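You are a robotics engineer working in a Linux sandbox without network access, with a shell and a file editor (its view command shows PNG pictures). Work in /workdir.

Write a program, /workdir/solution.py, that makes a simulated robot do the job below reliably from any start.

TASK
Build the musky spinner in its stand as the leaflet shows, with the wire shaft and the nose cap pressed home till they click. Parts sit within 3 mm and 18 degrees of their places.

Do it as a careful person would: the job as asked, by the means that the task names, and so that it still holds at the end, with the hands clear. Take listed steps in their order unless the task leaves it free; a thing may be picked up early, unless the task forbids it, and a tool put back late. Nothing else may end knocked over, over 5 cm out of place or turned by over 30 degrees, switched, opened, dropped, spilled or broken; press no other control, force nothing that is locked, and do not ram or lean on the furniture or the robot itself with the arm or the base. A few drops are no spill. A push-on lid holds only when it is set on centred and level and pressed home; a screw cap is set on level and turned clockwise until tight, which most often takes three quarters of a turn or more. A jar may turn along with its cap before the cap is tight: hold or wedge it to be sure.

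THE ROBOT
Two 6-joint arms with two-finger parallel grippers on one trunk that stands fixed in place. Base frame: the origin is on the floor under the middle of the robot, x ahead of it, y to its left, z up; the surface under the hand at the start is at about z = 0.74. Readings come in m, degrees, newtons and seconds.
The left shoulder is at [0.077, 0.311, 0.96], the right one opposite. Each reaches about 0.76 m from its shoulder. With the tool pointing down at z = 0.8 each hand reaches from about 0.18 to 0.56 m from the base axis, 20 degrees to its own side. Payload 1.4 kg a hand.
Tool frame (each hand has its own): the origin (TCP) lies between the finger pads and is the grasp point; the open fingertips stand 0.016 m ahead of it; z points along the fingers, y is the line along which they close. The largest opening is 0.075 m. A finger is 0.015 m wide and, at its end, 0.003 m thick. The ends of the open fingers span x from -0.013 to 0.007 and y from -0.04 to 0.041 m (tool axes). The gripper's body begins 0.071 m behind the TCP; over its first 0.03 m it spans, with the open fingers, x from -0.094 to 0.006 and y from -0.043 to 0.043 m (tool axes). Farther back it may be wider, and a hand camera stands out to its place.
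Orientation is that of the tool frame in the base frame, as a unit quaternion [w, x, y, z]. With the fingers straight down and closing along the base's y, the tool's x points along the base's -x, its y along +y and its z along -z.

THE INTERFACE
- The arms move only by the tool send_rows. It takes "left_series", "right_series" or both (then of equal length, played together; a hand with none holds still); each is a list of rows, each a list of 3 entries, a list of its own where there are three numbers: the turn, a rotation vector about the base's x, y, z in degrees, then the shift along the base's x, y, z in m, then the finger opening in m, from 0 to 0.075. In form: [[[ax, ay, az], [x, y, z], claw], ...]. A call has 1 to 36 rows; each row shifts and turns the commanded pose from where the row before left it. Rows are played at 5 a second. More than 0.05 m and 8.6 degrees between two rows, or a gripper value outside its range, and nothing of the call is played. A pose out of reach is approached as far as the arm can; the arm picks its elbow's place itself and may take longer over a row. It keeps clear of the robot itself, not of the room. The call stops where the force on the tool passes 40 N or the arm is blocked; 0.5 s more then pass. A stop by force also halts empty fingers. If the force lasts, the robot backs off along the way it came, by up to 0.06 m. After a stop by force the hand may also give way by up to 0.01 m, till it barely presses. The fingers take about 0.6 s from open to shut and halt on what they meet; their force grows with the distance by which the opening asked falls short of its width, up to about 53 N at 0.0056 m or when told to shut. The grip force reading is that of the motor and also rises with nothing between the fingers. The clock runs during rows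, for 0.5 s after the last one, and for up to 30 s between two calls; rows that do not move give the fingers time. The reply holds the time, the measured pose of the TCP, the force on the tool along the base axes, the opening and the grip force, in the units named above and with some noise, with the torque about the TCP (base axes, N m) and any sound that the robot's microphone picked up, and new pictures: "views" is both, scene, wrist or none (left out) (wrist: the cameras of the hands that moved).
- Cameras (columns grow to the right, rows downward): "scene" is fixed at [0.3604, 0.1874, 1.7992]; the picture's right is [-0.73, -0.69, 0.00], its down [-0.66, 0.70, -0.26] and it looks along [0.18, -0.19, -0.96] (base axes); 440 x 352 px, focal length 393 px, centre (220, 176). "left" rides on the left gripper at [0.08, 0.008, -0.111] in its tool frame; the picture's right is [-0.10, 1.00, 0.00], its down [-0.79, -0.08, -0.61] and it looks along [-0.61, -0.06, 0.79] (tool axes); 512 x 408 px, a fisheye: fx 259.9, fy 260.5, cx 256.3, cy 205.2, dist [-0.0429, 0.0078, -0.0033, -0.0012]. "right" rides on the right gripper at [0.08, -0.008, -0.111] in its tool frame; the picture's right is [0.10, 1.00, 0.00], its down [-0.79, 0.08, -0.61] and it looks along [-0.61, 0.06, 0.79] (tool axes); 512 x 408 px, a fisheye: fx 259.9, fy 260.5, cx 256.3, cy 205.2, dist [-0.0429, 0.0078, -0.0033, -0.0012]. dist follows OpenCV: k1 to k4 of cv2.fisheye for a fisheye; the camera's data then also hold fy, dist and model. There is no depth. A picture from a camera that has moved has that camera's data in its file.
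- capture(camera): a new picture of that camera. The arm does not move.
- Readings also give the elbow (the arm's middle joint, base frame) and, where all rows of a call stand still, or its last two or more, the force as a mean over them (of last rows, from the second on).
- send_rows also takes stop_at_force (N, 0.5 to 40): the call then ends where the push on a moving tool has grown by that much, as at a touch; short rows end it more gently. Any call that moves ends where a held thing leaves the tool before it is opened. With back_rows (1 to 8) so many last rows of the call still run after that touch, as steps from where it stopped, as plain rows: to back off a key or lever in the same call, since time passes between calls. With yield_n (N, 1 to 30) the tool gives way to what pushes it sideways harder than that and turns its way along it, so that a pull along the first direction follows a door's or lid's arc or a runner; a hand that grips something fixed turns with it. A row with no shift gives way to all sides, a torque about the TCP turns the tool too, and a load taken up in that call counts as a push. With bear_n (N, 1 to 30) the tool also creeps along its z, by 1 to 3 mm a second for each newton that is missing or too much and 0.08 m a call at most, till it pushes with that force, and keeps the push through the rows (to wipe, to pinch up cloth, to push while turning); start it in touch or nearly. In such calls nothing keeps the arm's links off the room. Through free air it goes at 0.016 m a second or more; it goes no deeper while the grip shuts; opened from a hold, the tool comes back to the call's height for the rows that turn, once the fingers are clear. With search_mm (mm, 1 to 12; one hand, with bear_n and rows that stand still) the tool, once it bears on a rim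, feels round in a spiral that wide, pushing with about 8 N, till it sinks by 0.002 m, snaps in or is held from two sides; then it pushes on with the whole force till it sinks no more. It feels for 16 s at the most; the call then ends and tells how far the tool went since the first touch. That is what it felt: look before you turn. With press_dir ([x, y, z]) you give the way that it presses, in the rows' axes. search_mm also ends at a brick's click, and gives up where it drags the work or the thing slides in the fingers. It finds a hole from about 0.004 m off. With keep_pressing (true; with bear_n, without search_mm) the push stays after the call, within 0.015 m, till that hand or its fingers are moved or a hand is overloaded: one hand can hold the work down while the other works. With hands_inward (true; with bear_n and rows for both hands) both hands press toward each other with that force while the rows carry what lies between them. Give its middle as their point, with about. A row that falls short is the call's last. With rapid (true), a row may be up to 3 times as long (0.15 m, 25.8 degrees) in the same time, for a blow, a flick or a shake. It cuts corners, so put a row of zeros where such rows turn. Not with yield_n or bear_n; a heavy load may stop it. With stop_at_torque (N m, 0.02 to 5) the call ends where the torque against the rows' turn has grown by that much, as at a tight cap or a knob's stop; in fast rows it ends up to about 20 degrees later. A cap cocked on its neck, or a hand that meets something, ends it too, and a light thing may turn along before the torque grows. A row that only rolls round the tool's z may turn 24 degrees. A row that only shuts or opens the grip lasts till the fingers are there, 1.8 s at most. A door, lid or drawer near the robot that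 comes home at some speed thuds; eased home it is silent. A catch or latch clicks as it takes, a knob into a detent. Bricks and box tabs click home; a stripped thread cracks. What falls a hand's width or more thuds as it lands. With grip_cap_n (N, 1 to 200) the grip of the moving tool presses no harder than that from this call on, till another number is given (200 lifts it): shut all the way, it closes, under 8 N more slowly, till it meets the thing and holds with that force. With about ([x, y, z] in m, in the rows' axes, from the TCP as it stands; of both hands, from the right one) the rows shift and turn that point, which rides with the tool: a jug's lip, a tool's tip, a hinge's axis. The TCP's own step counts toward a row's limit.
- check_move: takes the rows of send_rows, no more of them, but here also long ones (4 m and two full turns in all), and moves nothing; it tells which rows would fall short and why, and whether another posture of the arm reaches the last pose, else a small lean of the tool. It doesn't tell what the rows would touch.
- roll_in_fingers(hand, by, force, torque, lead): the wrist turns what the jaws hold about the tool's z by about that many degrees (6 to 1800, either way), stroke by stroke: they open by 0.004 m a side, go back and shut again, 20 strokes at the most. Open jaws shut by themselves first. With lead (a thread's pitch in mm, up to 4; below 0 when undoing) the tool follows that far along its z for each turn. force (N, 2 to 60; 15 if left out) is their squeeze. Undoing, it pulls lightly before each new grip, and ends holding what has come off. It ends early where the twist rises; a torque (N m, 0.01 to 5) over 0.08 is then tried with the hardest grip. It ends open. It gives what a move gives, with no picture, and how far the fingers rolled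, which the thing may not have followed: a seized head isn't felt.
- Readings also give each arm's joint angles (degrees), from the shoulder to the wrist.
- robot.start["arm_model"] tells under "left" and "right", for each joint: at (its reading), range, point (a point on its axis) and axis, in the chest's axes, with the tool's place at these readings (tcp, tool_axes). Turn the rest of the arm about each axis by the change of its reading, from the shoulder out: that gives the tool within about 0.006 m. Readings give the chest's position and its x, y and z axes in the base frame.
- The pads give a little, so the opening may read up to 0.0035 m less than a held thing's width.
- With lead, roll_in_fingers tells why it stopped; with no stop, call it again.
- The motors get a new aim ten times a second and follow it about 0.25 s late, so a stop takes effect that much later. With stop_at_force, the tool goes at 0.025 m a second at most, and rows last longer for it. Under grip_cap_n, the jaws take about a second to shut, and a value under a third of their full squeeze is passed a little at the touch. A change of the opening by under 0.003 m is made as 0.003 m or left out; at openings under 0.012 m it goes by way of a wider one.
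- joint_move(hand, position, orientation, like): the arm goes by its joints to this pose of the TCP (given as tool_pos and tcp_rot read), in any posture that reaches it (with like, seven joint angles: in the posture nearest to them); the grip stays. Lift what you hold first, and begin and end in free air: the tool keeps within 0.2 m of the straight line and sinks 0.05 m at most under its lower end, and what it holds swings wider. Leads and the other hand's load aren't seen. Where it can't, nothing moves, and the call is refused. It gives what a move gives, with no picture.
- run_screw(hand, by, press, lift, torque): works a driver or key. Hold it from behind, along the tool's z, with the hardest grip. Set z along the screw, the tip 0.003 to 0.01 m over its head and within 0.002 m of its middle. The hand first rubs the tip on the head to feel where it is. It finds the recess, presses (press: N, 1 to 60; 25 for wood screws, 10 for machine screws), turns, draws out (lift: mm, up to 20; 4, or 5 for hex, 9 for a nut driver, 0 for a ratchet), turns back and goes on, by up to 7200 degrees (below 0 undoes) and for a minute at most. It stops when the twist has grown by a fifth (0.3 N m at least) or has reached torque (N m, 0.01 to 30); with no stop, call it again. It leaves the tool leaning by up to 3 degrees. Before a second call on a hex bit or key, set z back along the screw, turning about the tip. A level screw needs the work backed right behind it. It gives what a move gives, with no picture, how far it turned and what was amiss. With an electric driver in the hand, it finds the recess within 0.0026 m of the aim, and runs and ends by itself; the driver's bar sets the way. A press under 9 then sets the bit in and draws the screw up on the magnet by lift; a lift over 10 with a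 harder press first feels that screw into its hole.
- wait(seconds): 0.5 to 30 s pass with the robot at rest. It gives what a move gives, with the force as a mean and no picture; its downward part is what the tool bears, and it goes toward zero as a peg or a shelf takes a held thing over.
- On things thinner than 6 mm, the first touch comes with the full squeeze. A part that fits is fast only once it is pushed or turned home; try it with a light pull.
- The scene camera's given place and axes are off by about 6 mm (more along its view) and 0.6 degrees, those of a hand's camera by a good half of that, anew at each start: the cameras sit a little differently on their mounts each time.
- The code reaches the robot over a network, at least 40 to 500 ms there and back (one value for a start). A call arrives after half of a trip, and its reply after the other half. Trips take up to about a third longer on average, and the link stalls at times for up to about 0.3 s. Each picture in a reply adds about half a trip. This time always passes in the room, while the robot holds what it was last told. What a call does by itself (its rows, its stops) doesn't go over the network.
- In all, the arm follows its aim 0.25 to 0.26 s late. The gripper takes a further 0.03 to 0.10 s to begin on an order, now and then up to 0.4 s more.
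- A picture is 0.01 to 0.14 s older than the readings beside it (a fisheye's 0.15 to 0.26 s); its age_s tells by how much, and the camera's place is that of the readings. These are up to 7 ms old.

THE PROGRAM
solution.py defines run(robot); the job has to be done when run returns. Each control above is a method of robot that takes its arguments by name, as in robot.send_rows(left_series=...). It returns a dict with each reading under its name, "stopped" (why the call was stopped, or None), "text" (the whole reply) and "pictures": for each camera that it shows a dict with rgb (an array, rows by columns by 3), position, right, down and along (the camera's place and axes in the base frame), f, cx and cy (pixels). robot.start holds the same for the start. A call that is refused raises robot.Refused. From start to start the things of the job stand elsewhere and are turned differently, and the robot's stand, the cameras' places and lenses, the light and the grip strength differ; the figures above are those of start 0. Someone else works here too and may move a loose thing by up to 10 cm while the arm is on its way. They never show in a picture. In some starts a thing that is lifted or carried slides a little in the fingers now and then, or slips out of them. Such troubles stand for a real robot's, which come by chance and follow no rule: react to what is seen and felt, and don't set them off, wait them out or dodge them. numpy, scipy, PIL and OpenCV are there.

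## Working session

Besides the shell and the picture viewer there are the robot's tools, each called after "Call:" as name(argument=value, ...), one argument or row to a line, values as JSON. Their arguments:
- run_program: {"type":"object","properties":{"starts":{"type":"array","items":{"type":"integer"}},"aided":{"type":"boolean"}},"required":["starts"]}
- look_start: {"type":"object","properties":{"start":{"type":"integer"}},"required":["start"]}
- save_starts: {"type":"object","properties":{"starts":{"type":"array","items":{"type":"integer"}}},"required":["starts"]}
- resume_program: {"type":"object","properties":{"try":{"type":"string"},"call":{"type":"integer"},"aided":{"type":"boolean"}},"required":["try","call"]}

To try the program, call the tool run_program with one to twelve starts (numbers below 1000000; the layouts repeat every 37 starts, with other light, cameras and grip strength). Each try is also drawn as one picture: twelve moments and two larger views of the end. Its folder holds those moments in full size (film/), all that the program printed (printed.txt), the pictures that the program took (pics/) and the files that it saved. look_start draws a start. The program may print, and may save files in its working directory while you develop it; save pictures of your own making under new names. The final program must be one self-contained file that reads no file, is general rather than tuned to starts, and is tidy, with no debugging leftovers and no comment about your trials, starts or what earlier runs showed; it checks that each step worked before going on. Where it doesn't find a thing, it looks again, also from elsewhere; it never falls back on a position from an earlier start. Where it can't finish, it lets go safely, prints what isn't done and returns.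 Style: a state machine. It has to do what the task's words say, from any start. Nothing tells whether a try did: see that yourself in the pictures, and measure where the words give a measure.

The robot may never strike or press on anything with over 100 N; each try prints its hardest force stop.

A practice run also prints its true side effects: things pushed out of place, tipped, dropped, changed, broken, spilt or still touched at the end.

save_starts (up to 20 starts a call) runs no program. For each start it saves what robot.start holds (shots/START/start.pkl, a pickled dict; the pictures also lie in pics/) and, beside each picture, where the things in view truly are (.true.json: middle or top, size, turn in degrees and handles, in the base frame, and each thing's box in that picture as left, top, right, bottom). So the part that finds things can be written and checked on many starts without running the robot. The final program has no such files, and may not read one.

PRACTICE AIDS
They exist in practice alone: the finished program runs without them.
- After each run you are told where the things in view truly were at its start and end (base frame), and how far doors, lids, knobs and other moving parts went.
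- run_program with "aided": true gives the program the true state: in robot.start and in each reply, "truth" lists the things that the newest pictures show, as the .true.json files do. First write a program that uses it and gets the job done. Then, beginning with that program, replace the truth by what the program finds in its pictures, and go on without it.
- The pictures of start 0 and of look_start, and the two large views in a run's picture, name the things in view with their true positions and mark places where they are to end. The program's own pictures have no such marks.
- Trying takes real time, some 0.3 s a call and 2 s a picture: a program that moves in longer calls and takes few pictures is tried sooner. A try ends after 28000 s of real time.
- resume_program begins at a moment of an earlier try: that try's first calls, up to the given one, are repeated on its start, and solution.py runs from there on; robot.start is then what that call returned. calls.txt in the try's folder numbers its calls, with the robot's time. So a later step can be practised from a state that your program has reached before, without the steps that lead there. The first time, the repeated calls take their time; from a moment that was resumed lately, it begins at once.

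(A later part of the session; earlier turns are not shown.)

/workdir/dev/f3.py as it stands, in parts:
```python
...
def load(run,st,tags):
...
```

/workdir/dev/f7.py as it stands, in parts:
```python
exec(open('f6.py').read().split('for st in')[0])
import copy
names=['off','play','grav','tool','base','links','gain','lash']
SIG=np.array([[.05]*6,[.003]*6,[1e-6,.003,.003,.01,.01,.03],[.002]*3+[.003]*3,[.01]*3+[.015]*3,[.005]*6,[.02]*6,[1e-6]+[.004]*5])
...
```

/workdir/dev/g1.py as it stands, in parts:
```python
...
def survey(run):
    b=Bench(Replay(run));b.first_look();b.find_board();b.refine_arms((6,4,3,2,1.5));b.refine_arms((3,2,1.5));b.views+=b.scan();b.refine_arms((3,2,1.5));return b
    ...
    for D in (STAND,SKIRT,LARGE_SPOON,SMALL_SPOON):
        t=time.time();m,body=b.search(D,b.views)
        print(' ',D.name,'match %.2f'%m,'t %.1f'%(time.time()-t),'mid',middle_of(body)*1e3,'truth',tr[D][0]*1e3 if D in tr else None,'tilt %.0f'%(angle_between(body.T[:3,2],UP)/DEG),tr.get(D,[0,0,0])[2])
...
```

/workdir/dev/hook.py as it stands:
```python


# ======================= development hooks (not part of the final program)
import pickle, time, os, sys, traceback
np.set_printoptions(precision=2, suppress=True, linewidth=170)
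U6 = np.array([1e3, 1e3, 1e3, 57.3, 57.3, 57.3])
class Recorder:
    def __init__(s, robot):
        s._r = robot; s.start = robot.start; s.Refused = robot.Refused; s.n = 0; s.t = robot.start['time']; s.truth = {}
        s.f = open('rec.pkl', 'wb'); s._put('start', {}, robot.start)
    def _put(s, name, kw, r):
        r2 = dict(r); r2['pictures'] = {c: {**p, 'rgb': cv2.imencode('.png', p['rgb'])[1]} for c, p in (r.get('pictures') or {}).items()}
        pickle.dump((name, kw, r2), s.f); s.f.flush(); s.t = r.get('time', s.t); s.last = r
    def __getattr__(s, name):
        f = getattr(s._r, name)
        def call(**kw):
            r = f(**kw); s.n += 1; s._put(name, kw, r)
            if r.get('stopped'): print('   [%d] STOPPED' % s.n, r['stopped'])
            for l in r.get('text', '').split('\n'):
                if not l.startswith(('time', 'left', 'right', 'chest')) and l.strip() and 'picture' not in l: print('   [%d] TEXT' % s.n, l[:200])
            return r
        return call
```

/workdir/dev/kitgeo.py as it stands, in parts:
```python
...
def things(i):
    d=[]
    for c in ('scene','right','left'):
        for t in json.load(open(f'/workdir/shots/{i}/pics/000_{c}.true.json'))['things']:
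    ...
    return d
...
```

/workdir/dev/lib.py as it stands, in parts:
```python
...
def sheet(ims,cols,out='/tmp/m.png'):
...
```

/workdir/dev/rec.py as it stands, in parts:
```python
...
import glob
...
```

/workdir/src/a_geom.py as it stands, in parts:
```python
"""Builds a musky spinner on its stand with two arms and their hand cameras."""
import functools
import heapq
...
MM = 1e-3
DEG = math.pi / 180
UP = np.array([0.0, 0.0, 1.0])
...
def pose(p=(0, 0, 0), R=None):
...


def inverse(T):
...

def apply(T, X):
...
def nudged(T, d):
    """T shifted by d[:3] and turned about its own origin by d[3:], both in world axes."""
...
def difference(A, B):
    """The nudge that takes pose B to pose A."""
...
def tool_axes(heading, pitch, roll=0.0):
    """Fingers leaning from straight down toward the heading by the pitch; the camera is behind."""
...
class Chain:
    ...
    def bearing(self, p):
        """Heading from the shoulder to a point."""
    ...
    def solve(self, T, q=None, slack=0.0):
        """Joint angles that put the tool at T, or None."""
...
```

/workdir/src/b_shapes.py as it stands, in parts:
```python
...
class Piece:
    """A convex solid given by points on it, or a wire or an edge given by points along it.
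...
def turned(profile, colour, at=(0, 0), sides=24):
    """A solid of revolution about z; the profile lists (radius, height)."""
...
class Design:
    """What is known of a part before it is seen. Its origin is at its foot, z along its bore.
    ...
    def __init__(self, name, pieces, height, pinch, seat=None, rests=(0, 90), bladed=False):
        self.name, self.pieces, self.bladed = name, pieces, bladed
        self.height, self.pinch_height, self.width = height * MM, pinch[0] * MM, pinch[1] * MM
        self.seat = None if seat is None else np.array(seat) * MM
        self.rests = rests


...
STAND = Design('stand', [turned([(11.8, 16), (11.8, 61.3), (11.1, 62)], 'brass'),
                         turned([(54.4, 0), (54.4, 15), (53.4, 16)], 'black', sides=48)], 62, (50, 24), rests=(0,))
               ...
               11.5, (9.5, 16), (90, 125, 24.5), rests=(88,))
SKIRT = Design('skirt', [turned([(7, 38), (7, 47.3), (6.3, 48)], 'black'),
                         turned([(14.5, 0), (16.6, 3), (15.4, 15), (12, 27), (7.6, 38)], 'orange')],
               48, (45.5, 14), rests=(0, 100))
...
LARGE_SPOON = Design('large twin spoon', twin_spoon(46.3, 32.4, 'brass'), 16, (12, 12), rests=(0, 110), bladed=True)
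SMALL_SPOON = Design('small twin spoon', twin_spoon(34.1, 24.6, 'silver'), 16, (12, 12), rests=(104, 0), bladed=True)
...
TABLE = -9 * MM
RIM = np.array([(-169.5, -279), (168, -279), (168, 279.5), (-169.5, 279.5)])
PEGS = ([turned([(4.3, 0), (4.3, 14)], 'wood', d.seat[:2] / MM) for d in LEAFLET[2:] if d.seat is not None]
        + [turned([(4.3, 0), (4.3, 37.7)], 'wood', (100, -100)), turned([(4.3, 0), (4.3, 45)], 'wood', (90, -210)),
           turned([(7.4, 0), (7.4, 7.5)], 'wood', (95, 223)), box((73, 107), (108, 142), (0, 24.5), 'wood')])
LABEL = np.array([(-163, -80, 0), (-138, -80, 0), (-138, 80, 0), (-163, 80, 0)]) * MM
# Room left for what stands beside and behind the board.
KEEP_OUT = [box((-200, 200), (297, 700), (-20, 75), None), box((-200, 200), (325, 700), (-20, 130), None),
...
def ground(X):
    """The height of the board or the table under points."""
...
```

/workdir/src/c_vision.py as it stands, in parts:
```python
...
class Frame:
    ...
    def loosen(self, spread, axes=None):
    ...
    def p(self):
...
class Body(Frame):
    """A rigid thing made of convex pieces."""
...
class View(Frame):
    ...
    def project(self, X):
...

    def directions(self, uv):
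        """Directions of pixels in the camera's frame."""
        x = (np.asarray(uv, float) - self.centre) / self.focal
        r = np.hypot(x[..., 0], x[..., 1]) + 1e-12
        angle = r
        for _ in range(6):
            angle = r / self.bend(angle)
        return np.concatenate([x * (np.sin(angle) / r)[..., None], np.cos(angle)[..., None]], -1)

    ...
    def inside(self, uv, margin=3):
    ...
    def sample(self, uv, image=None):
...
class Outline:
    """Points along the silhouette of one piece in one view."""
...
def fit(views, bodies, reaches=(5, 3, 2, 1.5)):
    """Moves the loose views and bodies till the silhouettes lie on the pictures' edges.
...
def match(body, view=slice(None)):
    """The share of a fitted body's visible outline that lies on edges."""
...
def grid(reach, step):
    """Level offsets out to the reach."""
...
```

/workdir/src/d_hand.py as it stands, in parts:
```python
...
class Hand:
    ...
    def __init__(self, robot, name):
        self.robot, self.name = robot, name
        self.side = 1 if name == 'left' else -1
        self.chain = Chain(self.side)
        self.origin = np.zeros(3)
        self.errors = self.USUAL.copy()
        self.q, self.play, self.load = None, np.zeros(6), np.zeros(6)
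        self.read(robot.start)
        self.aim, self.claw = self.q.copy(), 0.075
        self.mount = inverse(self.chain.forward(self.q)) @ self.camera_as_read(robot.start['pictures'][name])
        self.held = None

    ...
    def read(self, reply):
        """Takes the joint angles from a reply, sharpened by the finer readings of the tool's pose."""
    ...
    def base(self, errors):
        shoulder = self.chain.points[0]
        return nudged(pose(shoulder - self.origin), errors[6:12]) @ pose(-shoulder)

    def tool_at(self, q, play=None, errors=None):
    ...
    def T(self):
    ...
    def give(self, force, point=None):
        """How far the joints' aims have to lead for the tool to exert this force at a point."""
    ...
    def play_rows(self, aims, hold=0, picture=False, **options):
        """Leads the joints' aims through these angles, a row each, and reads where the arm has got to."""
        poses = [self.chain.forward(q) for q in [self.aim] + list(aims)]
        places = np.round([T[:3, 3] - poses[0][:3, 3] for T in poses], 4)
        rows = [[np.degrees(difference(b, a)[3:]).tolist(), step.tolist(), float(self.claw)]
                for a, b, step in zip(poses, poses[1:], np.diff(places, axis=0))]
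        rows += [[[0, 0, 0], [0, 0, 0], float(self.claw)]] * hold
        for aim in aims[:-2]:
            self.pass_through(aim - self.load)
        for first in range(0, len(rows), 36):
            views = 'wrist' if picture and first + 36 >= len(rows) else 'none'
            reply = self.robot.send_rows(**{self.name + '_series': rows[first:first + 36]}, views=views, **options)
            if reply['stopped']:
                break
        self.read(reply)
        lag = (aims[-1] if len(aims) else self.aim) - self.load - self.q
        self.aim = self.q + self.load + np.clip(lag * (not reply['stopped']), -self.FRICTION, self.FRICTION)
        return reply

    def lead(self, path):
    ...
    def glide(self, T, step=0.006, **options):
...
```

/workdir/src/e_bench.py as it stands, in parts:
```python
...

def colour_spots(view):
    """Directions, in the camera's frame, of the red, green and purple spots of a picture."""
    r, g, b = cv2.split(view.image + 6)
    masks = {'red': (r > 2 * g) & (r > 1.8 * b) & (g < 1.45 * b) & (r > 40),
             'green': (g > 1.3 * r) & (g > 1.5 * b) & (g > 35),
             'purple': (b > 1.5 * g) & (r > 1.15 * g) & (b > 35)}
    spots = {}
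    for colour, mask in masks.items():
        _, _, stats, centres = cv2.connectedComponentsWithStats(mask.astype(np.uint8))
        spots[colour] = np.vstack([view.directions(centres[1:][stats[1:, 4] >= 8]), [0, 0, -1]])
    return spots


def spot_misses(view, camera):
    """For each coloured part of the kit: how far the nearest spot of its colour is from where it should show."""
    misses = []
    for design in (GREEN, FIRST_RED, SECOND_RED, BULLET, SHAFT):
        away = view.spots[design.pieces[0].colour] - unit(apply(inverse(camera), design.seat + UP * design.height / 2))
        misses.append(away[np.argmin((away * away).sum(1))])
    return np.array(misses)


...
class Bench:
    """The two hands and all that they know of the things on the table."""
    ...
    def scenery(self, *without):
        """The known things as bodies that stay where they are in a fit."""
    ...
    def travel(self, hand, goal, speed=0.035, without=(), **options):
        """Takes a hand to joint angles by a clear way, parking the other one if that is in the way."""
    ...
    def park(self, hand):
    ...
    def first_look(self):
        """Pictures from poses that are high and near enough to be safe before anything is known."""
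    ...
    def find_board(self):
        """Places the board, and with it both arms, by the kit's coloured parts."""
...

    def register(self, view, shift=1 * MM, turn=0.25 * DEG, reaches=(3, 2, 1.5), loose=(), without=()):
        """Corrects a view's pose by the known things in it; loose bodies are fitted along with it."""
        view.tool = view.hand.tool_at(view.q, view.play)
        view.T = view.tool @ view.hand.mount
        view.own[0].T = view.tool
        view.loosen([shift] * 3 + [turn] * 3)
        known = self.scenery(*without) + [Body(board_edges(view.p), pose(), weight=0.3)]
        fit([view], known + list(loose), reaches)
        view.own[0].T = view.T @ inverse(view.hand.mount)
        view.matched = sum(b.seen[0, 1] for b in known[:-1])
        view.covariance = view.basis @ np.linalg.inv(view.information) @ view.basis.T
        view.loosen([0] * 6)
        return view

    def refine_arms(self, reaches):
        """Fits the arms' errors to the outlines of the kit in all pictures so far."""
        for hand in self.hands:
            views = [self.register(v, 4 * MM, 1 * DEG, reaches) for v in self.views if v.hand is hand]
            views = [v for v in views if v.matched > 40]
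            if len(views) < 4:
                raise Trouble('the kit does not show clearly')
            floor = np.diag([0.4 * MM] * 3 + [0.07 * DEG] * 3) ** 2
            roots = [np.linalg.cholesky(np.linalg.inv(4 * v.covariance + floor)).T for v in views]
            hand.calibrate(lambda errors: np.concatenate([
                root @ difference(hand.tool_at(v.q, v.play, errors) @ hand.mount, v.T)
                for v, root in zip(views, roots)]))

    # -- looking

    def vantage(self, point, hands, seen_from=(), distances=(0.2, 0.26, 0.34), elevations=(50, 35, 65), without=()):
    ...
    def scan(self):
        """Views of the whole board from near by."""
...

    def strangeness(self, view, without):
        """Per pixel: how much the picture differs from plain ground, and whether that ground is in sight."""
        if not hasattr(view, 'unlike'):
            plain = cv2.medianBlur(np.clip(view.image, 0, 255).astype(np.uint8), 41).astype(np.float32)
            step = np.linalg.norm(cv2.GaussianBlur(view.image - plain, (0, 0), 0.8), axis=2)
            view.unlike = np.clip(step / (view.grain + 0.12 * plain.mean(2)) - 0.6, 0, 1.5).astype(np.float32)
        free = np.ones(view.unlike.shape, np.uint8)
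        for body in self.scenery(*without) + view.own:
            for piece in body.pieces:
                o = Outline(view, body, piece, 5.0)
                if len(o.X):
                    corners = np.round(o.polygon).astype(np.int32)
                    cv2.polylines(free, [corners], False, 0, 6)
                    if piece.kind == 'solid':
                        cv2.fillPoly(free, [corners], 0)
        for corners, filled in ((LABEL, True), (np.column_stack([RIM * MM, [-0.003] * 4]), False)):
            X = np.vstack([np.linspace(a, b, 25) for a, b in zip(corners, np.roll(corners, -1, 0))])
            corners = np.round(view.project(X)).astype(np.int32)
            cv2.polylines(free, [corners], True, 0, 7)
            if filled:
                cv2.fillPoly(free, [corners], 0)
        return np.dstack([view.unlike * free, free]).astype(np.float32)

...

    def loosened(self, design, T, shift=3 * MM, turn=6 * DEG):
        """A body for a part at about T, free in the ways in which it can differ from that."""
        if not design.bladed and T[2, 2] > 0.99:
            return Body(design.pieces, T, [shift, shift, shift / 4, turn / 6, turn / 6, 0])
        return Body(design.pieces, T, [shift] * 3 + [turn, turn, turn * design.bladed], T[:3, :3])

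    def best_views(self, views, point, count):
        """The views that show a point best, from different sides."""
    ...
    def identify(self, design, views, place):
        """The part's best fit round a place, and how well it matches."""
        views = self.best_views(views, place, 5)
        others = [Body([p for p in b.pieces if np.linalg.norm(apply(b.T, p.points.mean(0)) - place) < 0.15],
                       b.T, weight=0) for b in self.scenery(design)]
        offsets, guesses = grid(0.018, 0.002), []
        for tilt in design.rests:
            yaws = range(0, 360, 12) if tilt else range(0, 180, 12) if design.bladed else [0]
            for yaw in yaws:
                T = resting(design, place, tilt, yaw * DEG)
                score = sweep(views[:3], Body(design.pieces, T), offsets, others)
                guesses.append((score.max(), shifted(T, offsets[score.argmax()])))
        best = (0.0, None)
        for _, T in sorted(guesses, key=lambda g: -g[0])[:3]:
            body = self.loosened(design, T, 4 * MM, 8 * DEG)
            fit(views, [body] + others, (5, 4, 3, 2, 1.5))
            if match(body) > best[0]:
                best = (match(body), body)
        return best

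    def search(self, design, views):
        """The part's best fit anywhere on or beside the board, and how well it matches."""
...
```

View /tmp/m.png

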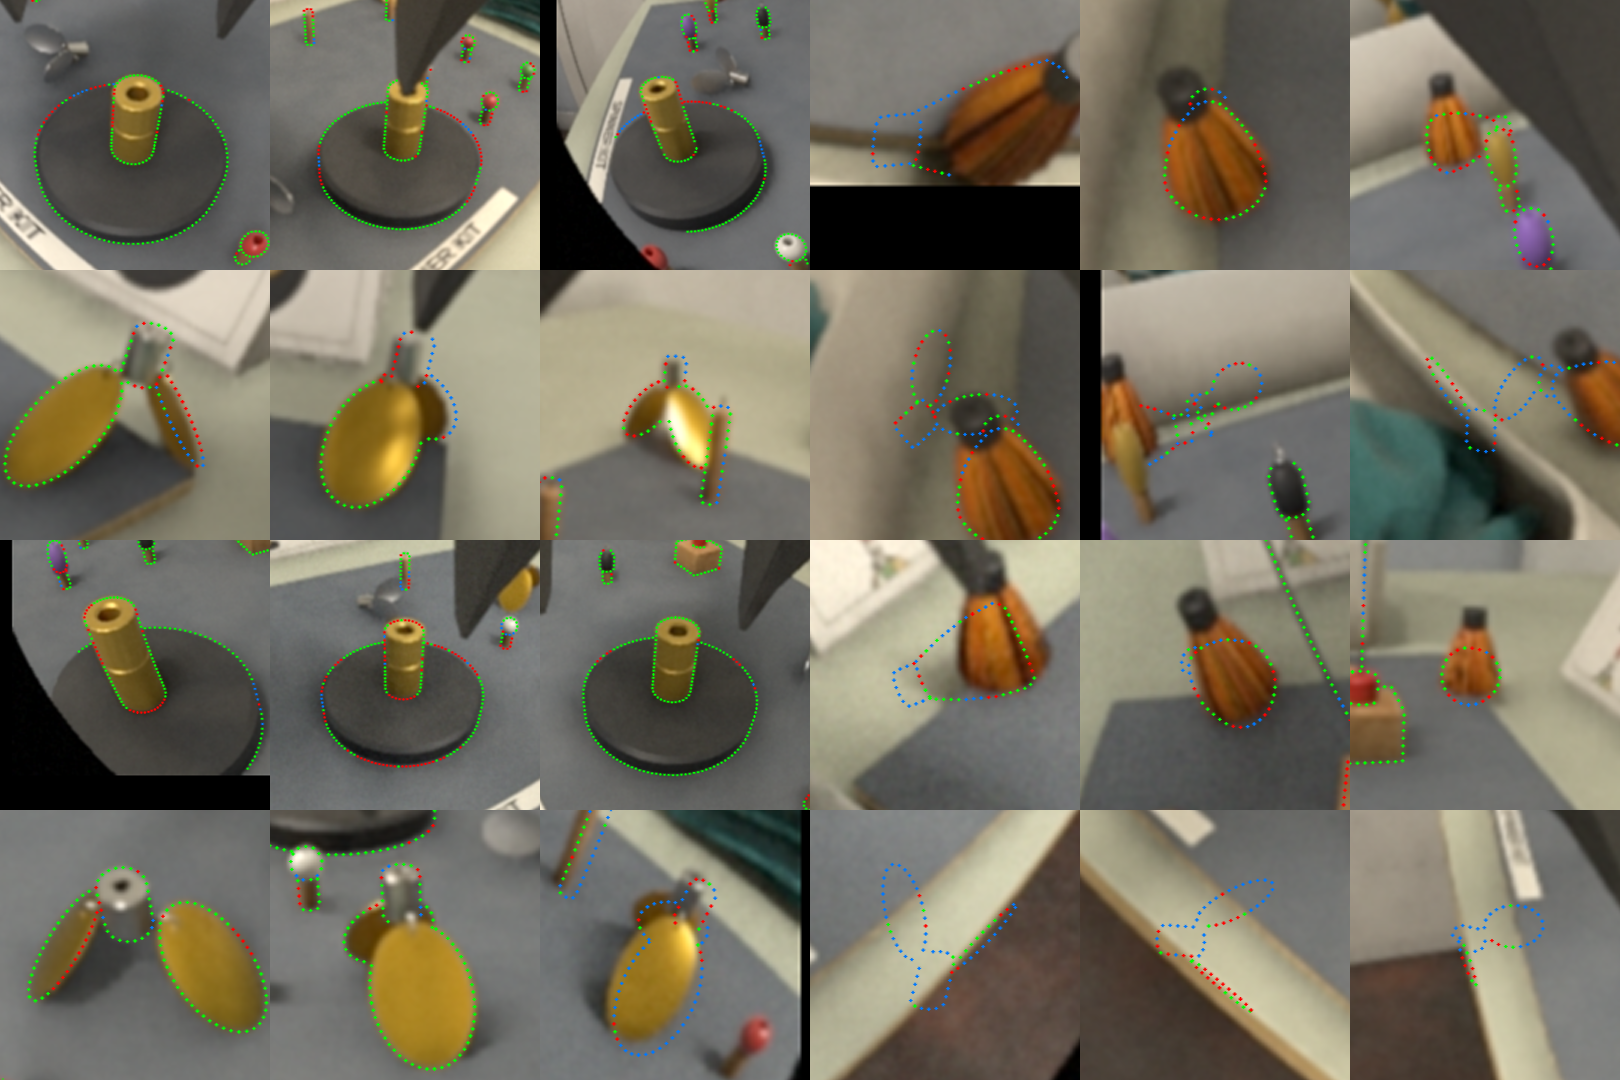

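```bash
cd /workdir/dev && cat > g2.py <<'EOF'
from g1 import *
b=survey(sys.argv[1]);ims=[]
for v in b.views[12:]:
    xs=np.arange(.26,-.22,-.0015);ys=np.arange(.34,-.34,-.0015)
    X=np.stack(np.meshgrid(xs,ys,[0.],indexing='ij'),-1)[:,:,0];X[...,2]=ground(X);uv=v.project(X)
    im=v.sample(uv)*v.inside(uv)[...,None];im=(np.clip(im*1.5/255,0,1)**.8*255).astype(np.uint8)
    cv2.polylines(im,[np.array([[(.34-p[1])/.0015,(.26-p[0])/.0015] for p in LABEL]).astype(np.int32)],True,(255,0,0));ims.append(im)
sheet(ims,4)
EOF
python g2.py 011_start3
```

```text
(no output)
```

View /tmp/m.png

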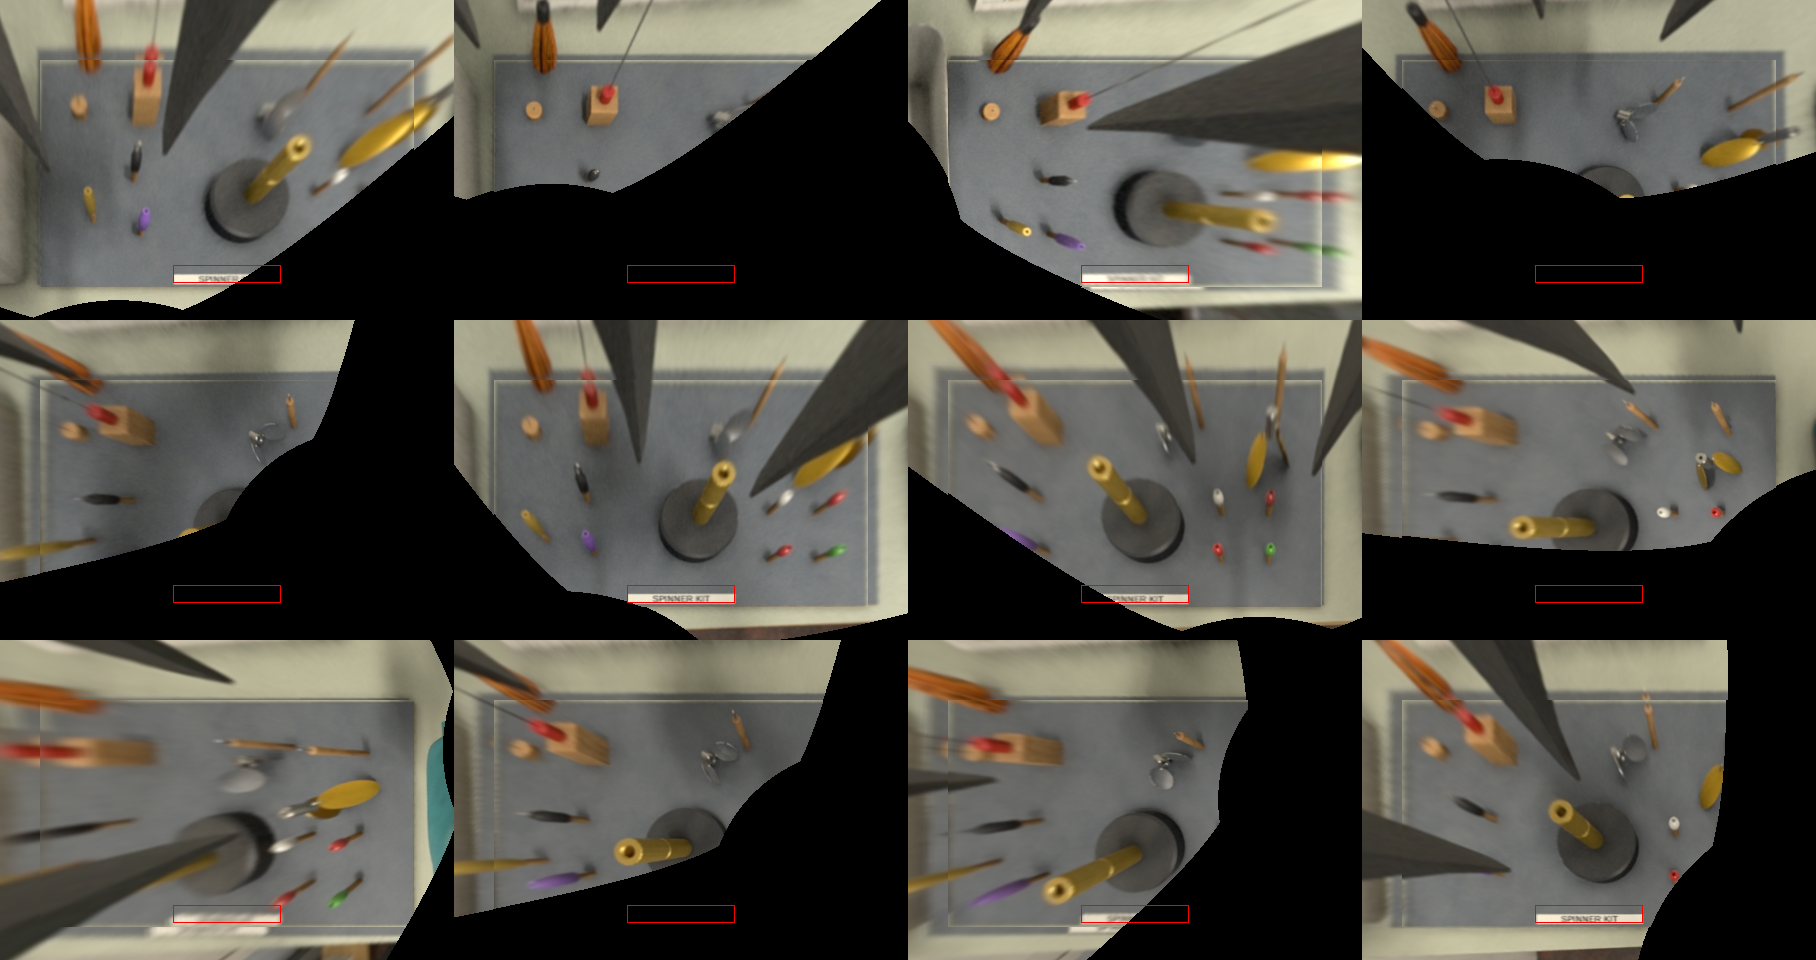

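```bash
cd /workdir && python - <<'EOF'
s=open('src/b_shapes.py').read()
s=s.replace("LABEL = np.array([(-163, -80, 0), (-138, -80, 0), (-138, 80, 0), (-163, 80, 0)]) * MM","LABEL = np.array([(-166, -81, 0), (-150, -81, 0), (-150, 81, 0), (-166, 81, 0)]) * MM")
open('src/b_shapes.py','w').write(s)
s=open('src/e_bench.py').read()
a=s.index("def colour_spots");b=s.index("def spot_misses")
s=s[:a]+'''def coloured(view, colour):
    """Which pixels have that colour; None for the greys, which only their outlines tell from the ground."""
    r, g, b = cv2.split(view.image + 6)
    tests = {'red': lambda: (r > 2 * g) & (r > 1.8 * b) & (g < 1.45 * b) & (r > 40),
             'green': lambda: (g > 1.3 * r) & (g > 1.5 * b) & (g > 35),
             'purple': lambda: (b > 1.5 * g) & (r > 1.15 * g) & (b > 35),
             'orange': lambda: (r > 1.55 * g) & (g > 1.45 * b) & (r > 40),
             'brass': lambda: (r > 1.05 * g) & (r < 1.55 * g) & (g > 1.7 * b) & (r > 40)}
    return tests[colour]() if colour in tests else None


def colour_spots(view):
    """Directions, in the camera's frame, of the red, green and purple spots of a picture."""
    spots = {}
    for colour in ('red', 'green', 'purple'):
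        _, _, stats, centres = cv2.connectedComponentsWithStats(coloured(view, colour).astype(np.uint8))
        spots[colour] = np.vstack([view.directions(centres[1:][stats[1:, 4] >= 8]), [0, 0, -1]])
    return spots


'''+s[b:]
a=s.index("    def strangeness");b=s.index("    def loosened")
s=s[:a]+'''    def evidence(self, design, view):
        """Per pixel: how much it looks like the part, and whether it shows anything but known things."""
        like = coloured(view, design.colour)
        free = np.ones(view.image.shape[:2], np.uint8)
        for body in self.scenery(design) + view.own:
            for piece in body.pieces:
                o = Outline(view, body, piece, 5.0)
                if len(o.X):
                    corners = np.round(o.polygon).astype(np.int32)
                    cv2.polylines(free, [corners], False, 0, 8)
                    if piece.kind == 'solid':
                        cv2.fillPoly(free, [corners], 0)
        if like is None:
            wide = cv2.GaussianBlur(view.image, (0, 0), 2.5)
            detail = np.linalg.norm(cv2.GaussianBlur(view.image, (0, 0), 0.8) - wide, axis=2)
            like = np.clip(detail / (0.5 * view.grain + 0.03 * wide.mean(2)) - 0.7, 0, 1)
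            rim = np.column_stack([RIM * MM, np.zeros(4)])
            for corners in (rim, rim + TABLE * UP, LABEL):
                X = np.vstack([np.linspace(a, b, 25) for a, b in zip(corners, np.roll(corners, -1, 0))])
                line = np.round(view.project(X)).astype(np.int32)
                cv2.polylines(free, [line], True, 0, 9)
            cv2.fillPoly(free, [line], 0)
        return np.dstack([like * free, free]).astype(np.float32)

    def likely_places(self, design, views, count):
        """Places where the views agree that there is something like the part."""
        step = 3 * MM
        X = np.stack(np.meshgrid(np.arange(-0.18, 0.23, step), np.arange(-0.3, 0.295, step), [0.0], indexing='ij'),
                     -1)[:, :, 0]
        size = np.ptp(np.vstack([p.points for p in design.pieces if p.colour == design.colour]), axis=0)
        heights = [0.03, 0.05] if design is STAND else np.array([0.3, 0.7]) * size.min()
        total = np.zeros(X.shape[:2] + (len(heights), 2))
        for view in views:
            image = self.evidence(design, view)
            for k, height in enumerate(heights):
                X[..., 2] = ground(X) + height
                uv = view.project(X)
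                nearness = np.minimum(1, 0.25 / np.linalg.norm(X - view.p, axis=2)) ** 2
                total[:, :, k] += view.sample(uv, image) * (view.inside(uv, 8) * nearness)[..., None]
        score = ((total[..., 0] / (total[..., 1] + 0.1 * len(views))) ** 2).sum(2)
        score = cv2.GaussianBlur(score, (0, 0), size.max() / 5 / step)
        places = []
        for _ in range(count):
            places.append(X.reshape(-1, 3)[score.argmax()].copy())
            score[np.linalg.norm((X - places[-1])[..., :2], axis=2) < 0.03] = -1
        return places

'''+s[b:]
open('src/e_bench.py','w').write(s)
s=open('src/b_shapes.py').read()
s=s.replace("        self.rests = rests\n","        self.rests, self.colour = rests, pieces[bladed].colour\n")
s=s.replace("""SKIRT = Design('skirt', [turned([(7, 38), (7, 47.3), (6.3, 48)], 'black'),
                         turned([(14.5, 0), (16.6, 3), (15.4, 15), (12, 27), (7.6, 38)], 'orange')],""","""SKIRT = Design('skirt', [turned([(14.5, 0), (16.6, 3), (15.4, 15), (12, 27), (7.6, 38)], 'orange'),
                         turned([(7, 38), (7, 47.3), (6.3, 48)], 'black')],""")
open('src/b_shapes.py','w').write(s)
s=open('dev/g1.py').read()
s=s.replace("t=time.time();m,body","print('   places',np.linalg.norm((np.array(b.likely_places(D,b.views,5))-tr[D][0])[:,:2],axis=1)*1e3) if D in tr else 0;t=time.time();m,body")
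open('dev/g1.py','w').write(s)
EOF
cd dev; python g1.py 011_start0 011_start2 011_start3;python - <<'EOF'
import cv2,numpy as np
cv2.imwrite('/tmp/m.png',np.vstack([cv2.imread(f'/tmp/m{s}.png')[270:] for s in (0,2,3)]))
EOF
```

```text
011_start0 survey 13.049885988235474
   places [  1.1223 306.5642 285.6913 261.8096  29.5905]
  stand match 0.87 t 1.2 mid [-86.2666 -43.171   28.7263] truth [-86.0353 -42.5735  31.    ] tilt 1 0
   places [ 3.8142 26.2091 33.7961 31.6381 28.7772]
  skirt match 0.91 t 2.2 mid [-69.4361 278.2348  29.8945] truth [-68.7286 277.9612  24.    ] tilt 0 0
   places [21.7764  9.2158 51.3825 36.4168 32.9578]
  large twin spoon match 0.80 t 2.3 mid [ 150.3333 -256.7425   22.1122] truth [ 150.0992 -257.3886   21.    ] tilt 7 8
   places [  5.756  356.2279 338.5531 322.7043 375.471 ]
  small twin spoon match 0.79 t 2.1 mid [-52.7037  54.4011  10.0501] truth [-52.4354  54.6687  11.    ] tilt 104 104
011_start2 survey 9.04810357093811
   places [  0.5695 264.4646  29.5421  30.4617 251.8508]
  stand match 0.85 t 0.7 mid [-38.9673   2.8415  28.4766] truth [-39.5447   2.8337  31.    ] tilt 1 0
   places [ 1.3182 28.6864 31.314  30.4958 53.4885]
  skirt match 0.84 t 1.3 mid [100.1527 277.7729  29.7246] truth [100.1155 276.7024  24.    ] tilt 1 0
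   places [17.3709 15.9135 44.2855 32.4198 20.0984]
  large twin spoon match 0.79 t 1.8 mid [ 108.2308 -244.3255   26.1073] truth [ 107.1779 -244.2968   26.    ] tilt 2 0
   places [319.0396 248.8812  24.1118 277.9994 297.3059]
  small twin spoon match 0.50 t 7.6 mid [236.9654 149.2362   4.292 ] truth [ 164.7015 -114.6972    7.    ] tilt 109 93
011_start3 survey 11.718046188354492
   places [  0.8067 173.8338 149.2886  29.3111 202.8545]
  stand match 0.88 t 1.1 mid [-49.8885 -20.1226  27.81  ] truth [-50.253  -20.6954  31.    ] tilt 1 0
   places [ 1.4382 28.6161 31.694  33.6963 31.9465]
  skirt match 0.92 t 2.1 mid [165.5147 205.153   29.9807] truth [165.8799 205.1376  24.    ] tilt 0 0
   places [15.884  15.234  44.3429 31.8041 40.2929]
  large twin spoon match 0.74 t 3.0 mid [  27.1845 -197.6976   26.4873] truth [  26.8965 -197.749    26.    ] tilt 0 0
   places [  5.1605 286.2135 261.6951  28.4363  27.3886]
  small twin spoon match 0.50 t 10.8 mid [ 71.3773 -58.91    10.2406] truth [ 70.373  -58.8973  11.    ] tilt 104 104
```

View /tmp/m.png

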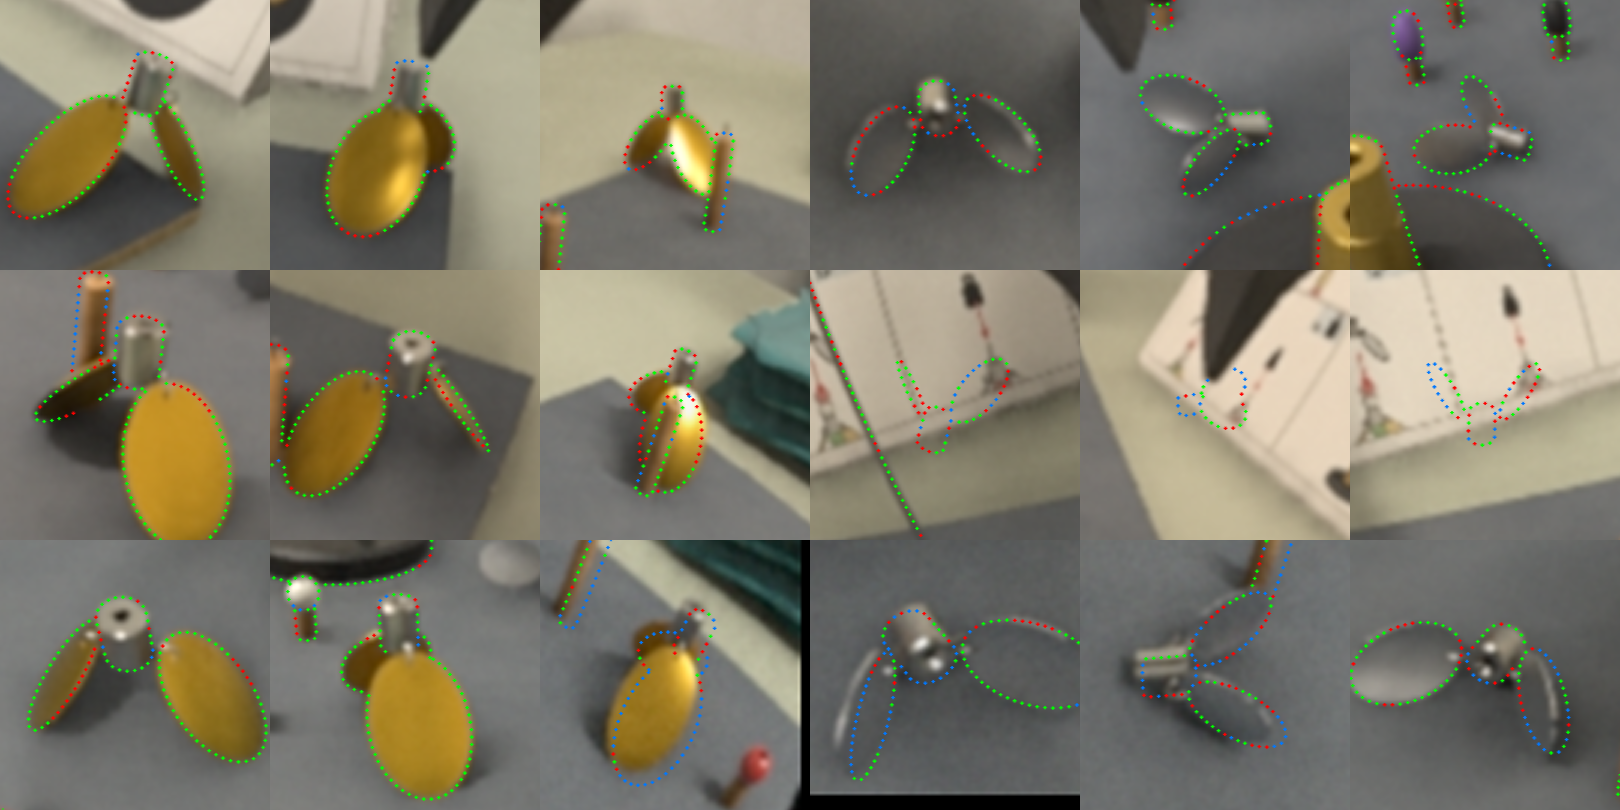

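```bash
cd /workdir/dev && cat > g3.py <<'EOF'
from g1 import *
# bundle: every known piece free in xy,z; views free; per run
res={}
for run in sys.argv[1:]:
    b=survey(run);views=b.views
    for D in (STAND,SKIRT,LARGE_SPOON):
        m,body=b.search(D,views);b.things[D]=body
    names=[];bodies=[]
    for D,bd in b.things.items():
        names.append(D.name);bodies.append(Body(bd.pieces,bd.T,[.0005]*3+[0,0,0]) if D.seat is not None else bd)
    for k,p in enumerate(PEGS):
        c=p.points.mean(0);names.append('peg%d %s'%(k,(c*1e3).round()));bodies.append(Body([Piece((p.points-c)/MM,p.colour)],pose(c),[.002,.002,.001,0,0,0.02*(k==len(PEGS)-1)]))
    for v in views:
        v.T=v.hand.tool_at(v.q,v.play)@v.hand.mount;v.loosen([.001]*3+[.2*DEG]*3)
    fit(views,bodies,(3,2,1.5,1.5))
    for n,bd in zip(names,bodies): res.setdefault(n,[]).append(np.r_[(bd.p-bd.prior[:3,3])*1e3,match(bd)])
    print(run,np.sqrt(np.mean([(difference(v.T,v.prior)*[1e3,1e3,1e3,57.3,57.3,57.3])**2 for v in views],0)))
np.set_printoptions(precision=1)
for n,r in res.items(): print('%-30s'%n,*[np.round(x[:3],1) for x in r],np.round([x[3] for x in r],2).tolist())
EOF
python g3.py 011_start0 011_start2 011_start3
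```

```text
011_start0 [0.343  0.3522 0.4762 0.0906 0.0797 0.0786]
011_start2 [0.3665 0.3871 0.2795 0.0693 0.0719 0.0924]
011_start3 [0.3001 0.4727 0.3278 0.0625 0.0662 0.0414]
wire shaft                     [0.3 0.1 0.1] [ 0.3  0.1 -0. ] [0.3 0.2 0. ] [0.93, 0.9, 0.87]
bullet weight                  [-0.1  0.  -0.4] [-0.1  0.2 -0.3] [-0.1  0.1 -0.4] [0.72, 0.69, 0.72]
first red bead                 [-0.2 -0.  -0.2] [-0.  -0.1 -0.1] [-0.1 -0.1  0. ] [0.87, 0.81, 0.82]
brass body                     [-0.1  0.3 -0.2] [ 0.   0.3 -0.2] [-0.1  0.2 -0.2] [0.9, 0.94, 0.89]
green bead                     [-0.1 -0.2 -0.2] [-0.  -0.1 -0.1] [-0.1 -0.1 -0.2] [0.76, 0.78, 0.78]
white bead                     [-0.1 -0.2  0. ] [ 0.1 -0.1  0. ] [ 0.  -0.1 -0. ] [0.8, 0.81, 0.79]
second red bead                [-0.1 -0.2 -0.2] [-0.1 -0.2 -0.3] [ 0.1 -0.3 -0.4] [0.83, 0.82, 0.8]
nose cap                       [0.1 0.3 0.2] [0.2 0.2 0.1] [0.1 0.3 0.2] [0.98, 0.98, 0.97]
stand                          [0.1 0.9 0.2] [-0.8 -0.2  0.1] [0.3 0.6 0.1] [0.89, 0.9, 0.88]
skirt                          [ 0.8  0.3 -0.6] [ 1.  -0.5 -0.7] [ 1.3 -0.4 -0.8] [0.91, 0.96, 0.97]
large twin spoon               [ 7.3 -2.  -5.8] [-1.  -1.8 -0.6] [ 0.4 -1.3 -0.7] [0.83, 0.86, 0.87]
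peg0 [-90. 130.   7.]          [0.1 0.4 0.6] [0.  0.4 0.5] [-0.1  0.2  0.5] [0.78, 0.83, 0.75]
peg1 [-100. -130.    7.]       [0.1 0.  0.4] [0.1 0.1 0.5] [ 0.2 -0.1  0.5] [0.88, 0.94, 0.91]
peg2 [-70. 200.   7.]          [0.1 0.4 0.7] [0.2 0.4 0.5] [0.2 0.6 0.7] [0.86, 0.91, 0.9]
peg3 [-100. -200.    7.]       [0.2 0.  0.3] [ 0.1 -0.2  0.4] [ 0.3 -0.2  0.2] [0.88, 0.88, 0.93]
peg4 [ -30. -130.    7.]       [0.2 0.1 0.2] [0.4 0.  0.3] [ 0.2 -0.2  0.4] [0.88, 0.9, 0.82]
peg5 [ -30. -200.    7.]       [0.2 0.  0.2] [ 0.3 -0.1  0.3] [0.4 0.1 0.1] [0.84, 0.87, 0.91]
peg6 [-10. 140.   7.]          [0.3 0.4 0.5] [0.4 0.6 0.4] [0.1 0.5 0.6] [0.84, 0.87, 0.85]
peg7 [ 100. -100.   19.]       [ 0.4 -0.1  0.2] [ 0.2 -0.   0.5] [0.3 0.1 0.2] [0.84, 0.84, 0.8]
peg8 [  90. -210.   23.]       [ 0.3 -0.3  0.2] [ 0.  -0.2  0.1] [ 0.4 -0.2  0.1] [0.83, 0.74, 0.84]
peg9 [ 95. 223.   4.]          [-0.2 -0.9  0.4] [-0.8  0.7 -0. ] [-0.4 -1.2  0.3] [0.59, 0.57, 0.6]
peg10 [ 90. 125.  12.]         [ 0.3  0.2 -0.1] [ 0.3  0.1 -0.2] [ 0.3  0.2 -0.2] [0.92, 0.97, 0.94]
```

```bash
cd /workdir && python - <<'EOF'
s=open('src/d_hand.py').read()
s=s.replace("""        self.errors = self.USUAL.copy()
""","""        self.errors, self.drift = self.USUAL.copy(), pose()
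""")
s=s.replace("return nudged(pose(shoulder - self.origin), errors[6:12]) @ pose(-shoulder)","return self.drift @ nudged(pose(shoulder - self.origin), errors[6:12]) @ pose(-shoulder)")
s=s.replace("""        lag = (aims[-1] if len(aims) else self.aim) - self.load - self.q
        self.aim = self.q + self.load + np.clip(lag * (not reply['stopped']), -self.FRICTION, self.FRICTION)
        return reply
""","""        self.aim = self.q + self.load if reply['stopped'] else aims[-1] if len(aims) else self.aim
        self.load = np.clip(self.load, self.aim - self.q - self.FRICTION, self.aim - self.q + self.FRICTION)
        return reply
""")
open('src/d_hand.py','w').write(s)
s=open('src/e_bench.py').read()
s=s.replace("def register(self, view, shift=1 * MM, turn=0.25 * DEG,","def register(self, view, shift=0.7 * MM, turn=0.15 * DEG,")
s=s.replace("""                for v, root in zip(views, roots)]))
""","""                for v, root in zip(views, roots)]))
        for view in self.views:
            self.register(view)
""")
a=s.index("        if like is None:");b=s.index("        return np.dstack([like * free")
s=s[:a]+'''        if like is None:
            smooth = cv2.GaussianBlur(view.image, (0, 0), 0.6)
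            slope = np.linalg.norm(np.dstack([cv2.Sobel(smooth, -1, i, 1 - i, scale=0.25) for i in (0, 1)]), axis=2)
            like = np.clip(slope / (view.grain + 0.035 * smooth.mean(2)) - 0.8, 0, 1)
            for corners in (np.column_stack([RIM * MM, [z] * 4]) for z in (0, TABLE)):
                cv2.polylines(free, [view.trace(corners)], True, 0, 6)
            cv2.polylines(free, [view.trace(LABEL)], True, 0, 6)
            cv2.fillPoly(free, [view.trace(LABEL)], 0)
            free *= cv2.fillPoly(np.zeros_like(free), [view.trace(FIELD)], 1)
'''+s[b:]
s=s.replace("""        views = self.best_views(views, place, 5)
""","""        views = self.best_views(views, place, 4)
""")
s=s.replace("offsets, guesses = grid(0.018, 0.002), []","offsets, guesses = grid(0.024, 0.002), []")
s=s.replace("""            fit(views, [body] + others, (5, 4, 3, 2, 1.5))
""","""            fit(views, [body] + others, (5, 4, 3))
            fit([copy.copy(v).loosen([0.5 * MM] * 3 + [0.1 * DEG] * 3) for v in views], [body] + others, (3, 2, 1.5))
""")
open('src/e_bench.py','w').write(s)
s=open('src/a_geom.py').read()
s=s.replace("import functools","import copy\nimport functools")
open('src/a_geom.py','w').write(s)
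s=open('src/b_shapes.py').read()
s=s.replace("# Room left","FIELD = np.array([(-185, -292, -9), (225, -292, -9), (225, 292, -9), (-185, 292, -9)]) * MM\n# Room left")
open('src/b_shapes.py','w').write(s)
s=open('src/c_vision.py').read()
s=s.replace("""    def directions(self, uv):""","""    def trace(self, corners):
        \"\"\"The whole pixels along a closed figure with these corners.\"\"\"
        X = np.vstack([np.linspace(a, b, 25) for a, b in zip(corners, np.roll(corners, -1, 0))])
        return np.round(self.project(X)).astype(np.int32)

    def directions(self, uv):""")
open('src/c_vision.py','w').write(s)
EOF
cd dev; python g1.py 011_start0 011_start2 011_start3 | grep -B1 -E "spoon"; cd ..
cat > dev/t2.py <<'EOF'
def records(run):
    import glob
    d=glob.glob(f'/workdir/runs/{run}*')[0];f=open(d+'/rec.pkl','rb');out=[]
    while True:
        try: out.append(pickle.load(f))
        except EOFError: return out
def decode(r):
    r=dict(r);r['pictures']={c:{**p,'rgb':cv2.imdecode(p['rgb'],1)} for c,p in r['pictures'].items()};return r
class Replay:
    def __init__(s,run): s.L=records(run);s.start=decode(s.L[0][2]);s.n=0
    def __getattr__(s,name):
        def call(**kw):
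            s.n+=1;assert s.L[s.n][0]==name,(s.n,name,s.L[s.n][0]);return decode(s.L[s.n][2])
        return call
def run(robot):
    R = Recorder(robot); P=Replay('011_start0'); b=Bench(P)
    b.first_look();b.find_board();b.refine_arms((6,4,3,2,1.5));b.refine_arms((3,2,1.5));b.views+=b.scan();b.refine_arms((3,2,1.5))
    for h in b.hands: b.park(h)
    print(P.n,len(P.L))
    for D in (STAND,SKIRT,LARGE_SPOON,SMALL_SPOON): b.things[D]=b.search(D,b.views)[1]
    b.missing=set();log=[]
    for h in b.hands: h.robot=R
    for h,p,lean,turn in ((b.hands[1],[.03,-.06,0],40,20),(b.hands[0],[-.13,.24,0],10,0)):
        p=np.array(p);Rt=tool_axes(h.bearing(p)+turn*DEG,lean*DEG);tip=np.array([.007,0,.0137])
        at=lambda z:pose(p+UP*z-Rt@tip,Rt)
        h.claw=0.0
        v=h.view(b.travel(h,h.solve(at(.03)),hold=1,picture=True));v2=h.view();b.register(v);b.register(v2)
        print('reg',difference(v.T,v.tool@h.mount)*U6,difference(v2.T,v.T)*U6,v.matched)
        h.drift=v2.T@inverse(h.T@h.mount)
        def show(tag):
            log.append((h.name,tag,h.aim.copy(),h.q.copy(),h.force.copy(),np.array(R.last[h.name+'_torque']),h.errors.copy()))
            print(tag,'tip',(apply(h.T,tip)-p)*1e3,'lag',np.degrees(h.aim-h.q),'F',h.force)
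        for z in (12,8,6,4,3,2,1,0,-1,-2,-3):
            h.glide(at(z*MM));show('z%d'%z)
        a0=h.aim.copy();q0=h.q.copy();l0=h.load.copy();pt=apply(h.T,tip)
        gs=[(F,h.give(np.array(F,float),pt)) for F in ((0,0,-4),(0,0,-8),(0,0,-12),(3,0,-12),(-3,0,-12),(0,3,-12),(0,-3,-12),(0,0,-12),(0,0,-18),(0,0,-24),(0,0,-12),(0,0,-6),(0,0,0))]
        for F,g in gs:
            h.play_rows(list(np.linspace(h.aim,a0+g,5)[1:]),hold=3);show(str(F))
        h.load=l0
        for z in (2,10,30): h.glide(at(z*MM));show('z%d'%z)
        b.park(h);h.drift=pose();show('park')
    pickle.dump(log,open('log.pkl','wb'))
EOF
./build.sh dev/hook.py dev/t2.py; tail -3 runs/011_start0/calls.txt
```

```text
   places [21.7764  9.2158 51.3825 36.4168 32.9578]
  large twin spoon match 0.86 t 2.2 mid [ 150.7078 -256.8524   21.9486] truth [ 150.0992 -257.3886   21.    ] tilt 8 8
   places [ 1.5835 29.2863 29.373  31.5572 30.7301]
  small twin spoon match 0.72 t 2.2 mid [-52.7104  54.4923  10.3738] truth [-52.4354  54.6687  11.    ] tilt 105 104
--
   places [15.6103 16.5063 41.5107 33.9849 21.9092]
  large twin spoon match 0.85 t 2.5 mid [ 107.1176 -244.3824   26.7916] truth [ 107.1779 -244.2968   26.    ] tilt 1 0
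   places [ 12.5123  17.8506  35.7424 323.416  267.1745]
  small twin spoon match 0.51 t 9.3 mid [ 162.2461 -115.7478    1.6295] truth [ 164.7015 -114.6972    7.    ] tilt 100 93
--
   places [15.884  15.234  44.3429 31.8041 23.5134]
  large twin spoon match 0.91 t 3.0 mid [  27.5137 -197.7851   26.5536] truth [  26.8965 -197.749    26.    ] tilt 0 0
   places [  5.0861  25.3254  31.4303  28.4426 310.7739]
  small twin spoon match 0.65 t 3.4 mid [ 70.8215 -58.2547  10.0457] truth [ 70.373  -58.8973  11.    ] tilt 106 104
31 104.0 s send_rows
32 106.6 s send_rows
33 112.8 s send_rows
```

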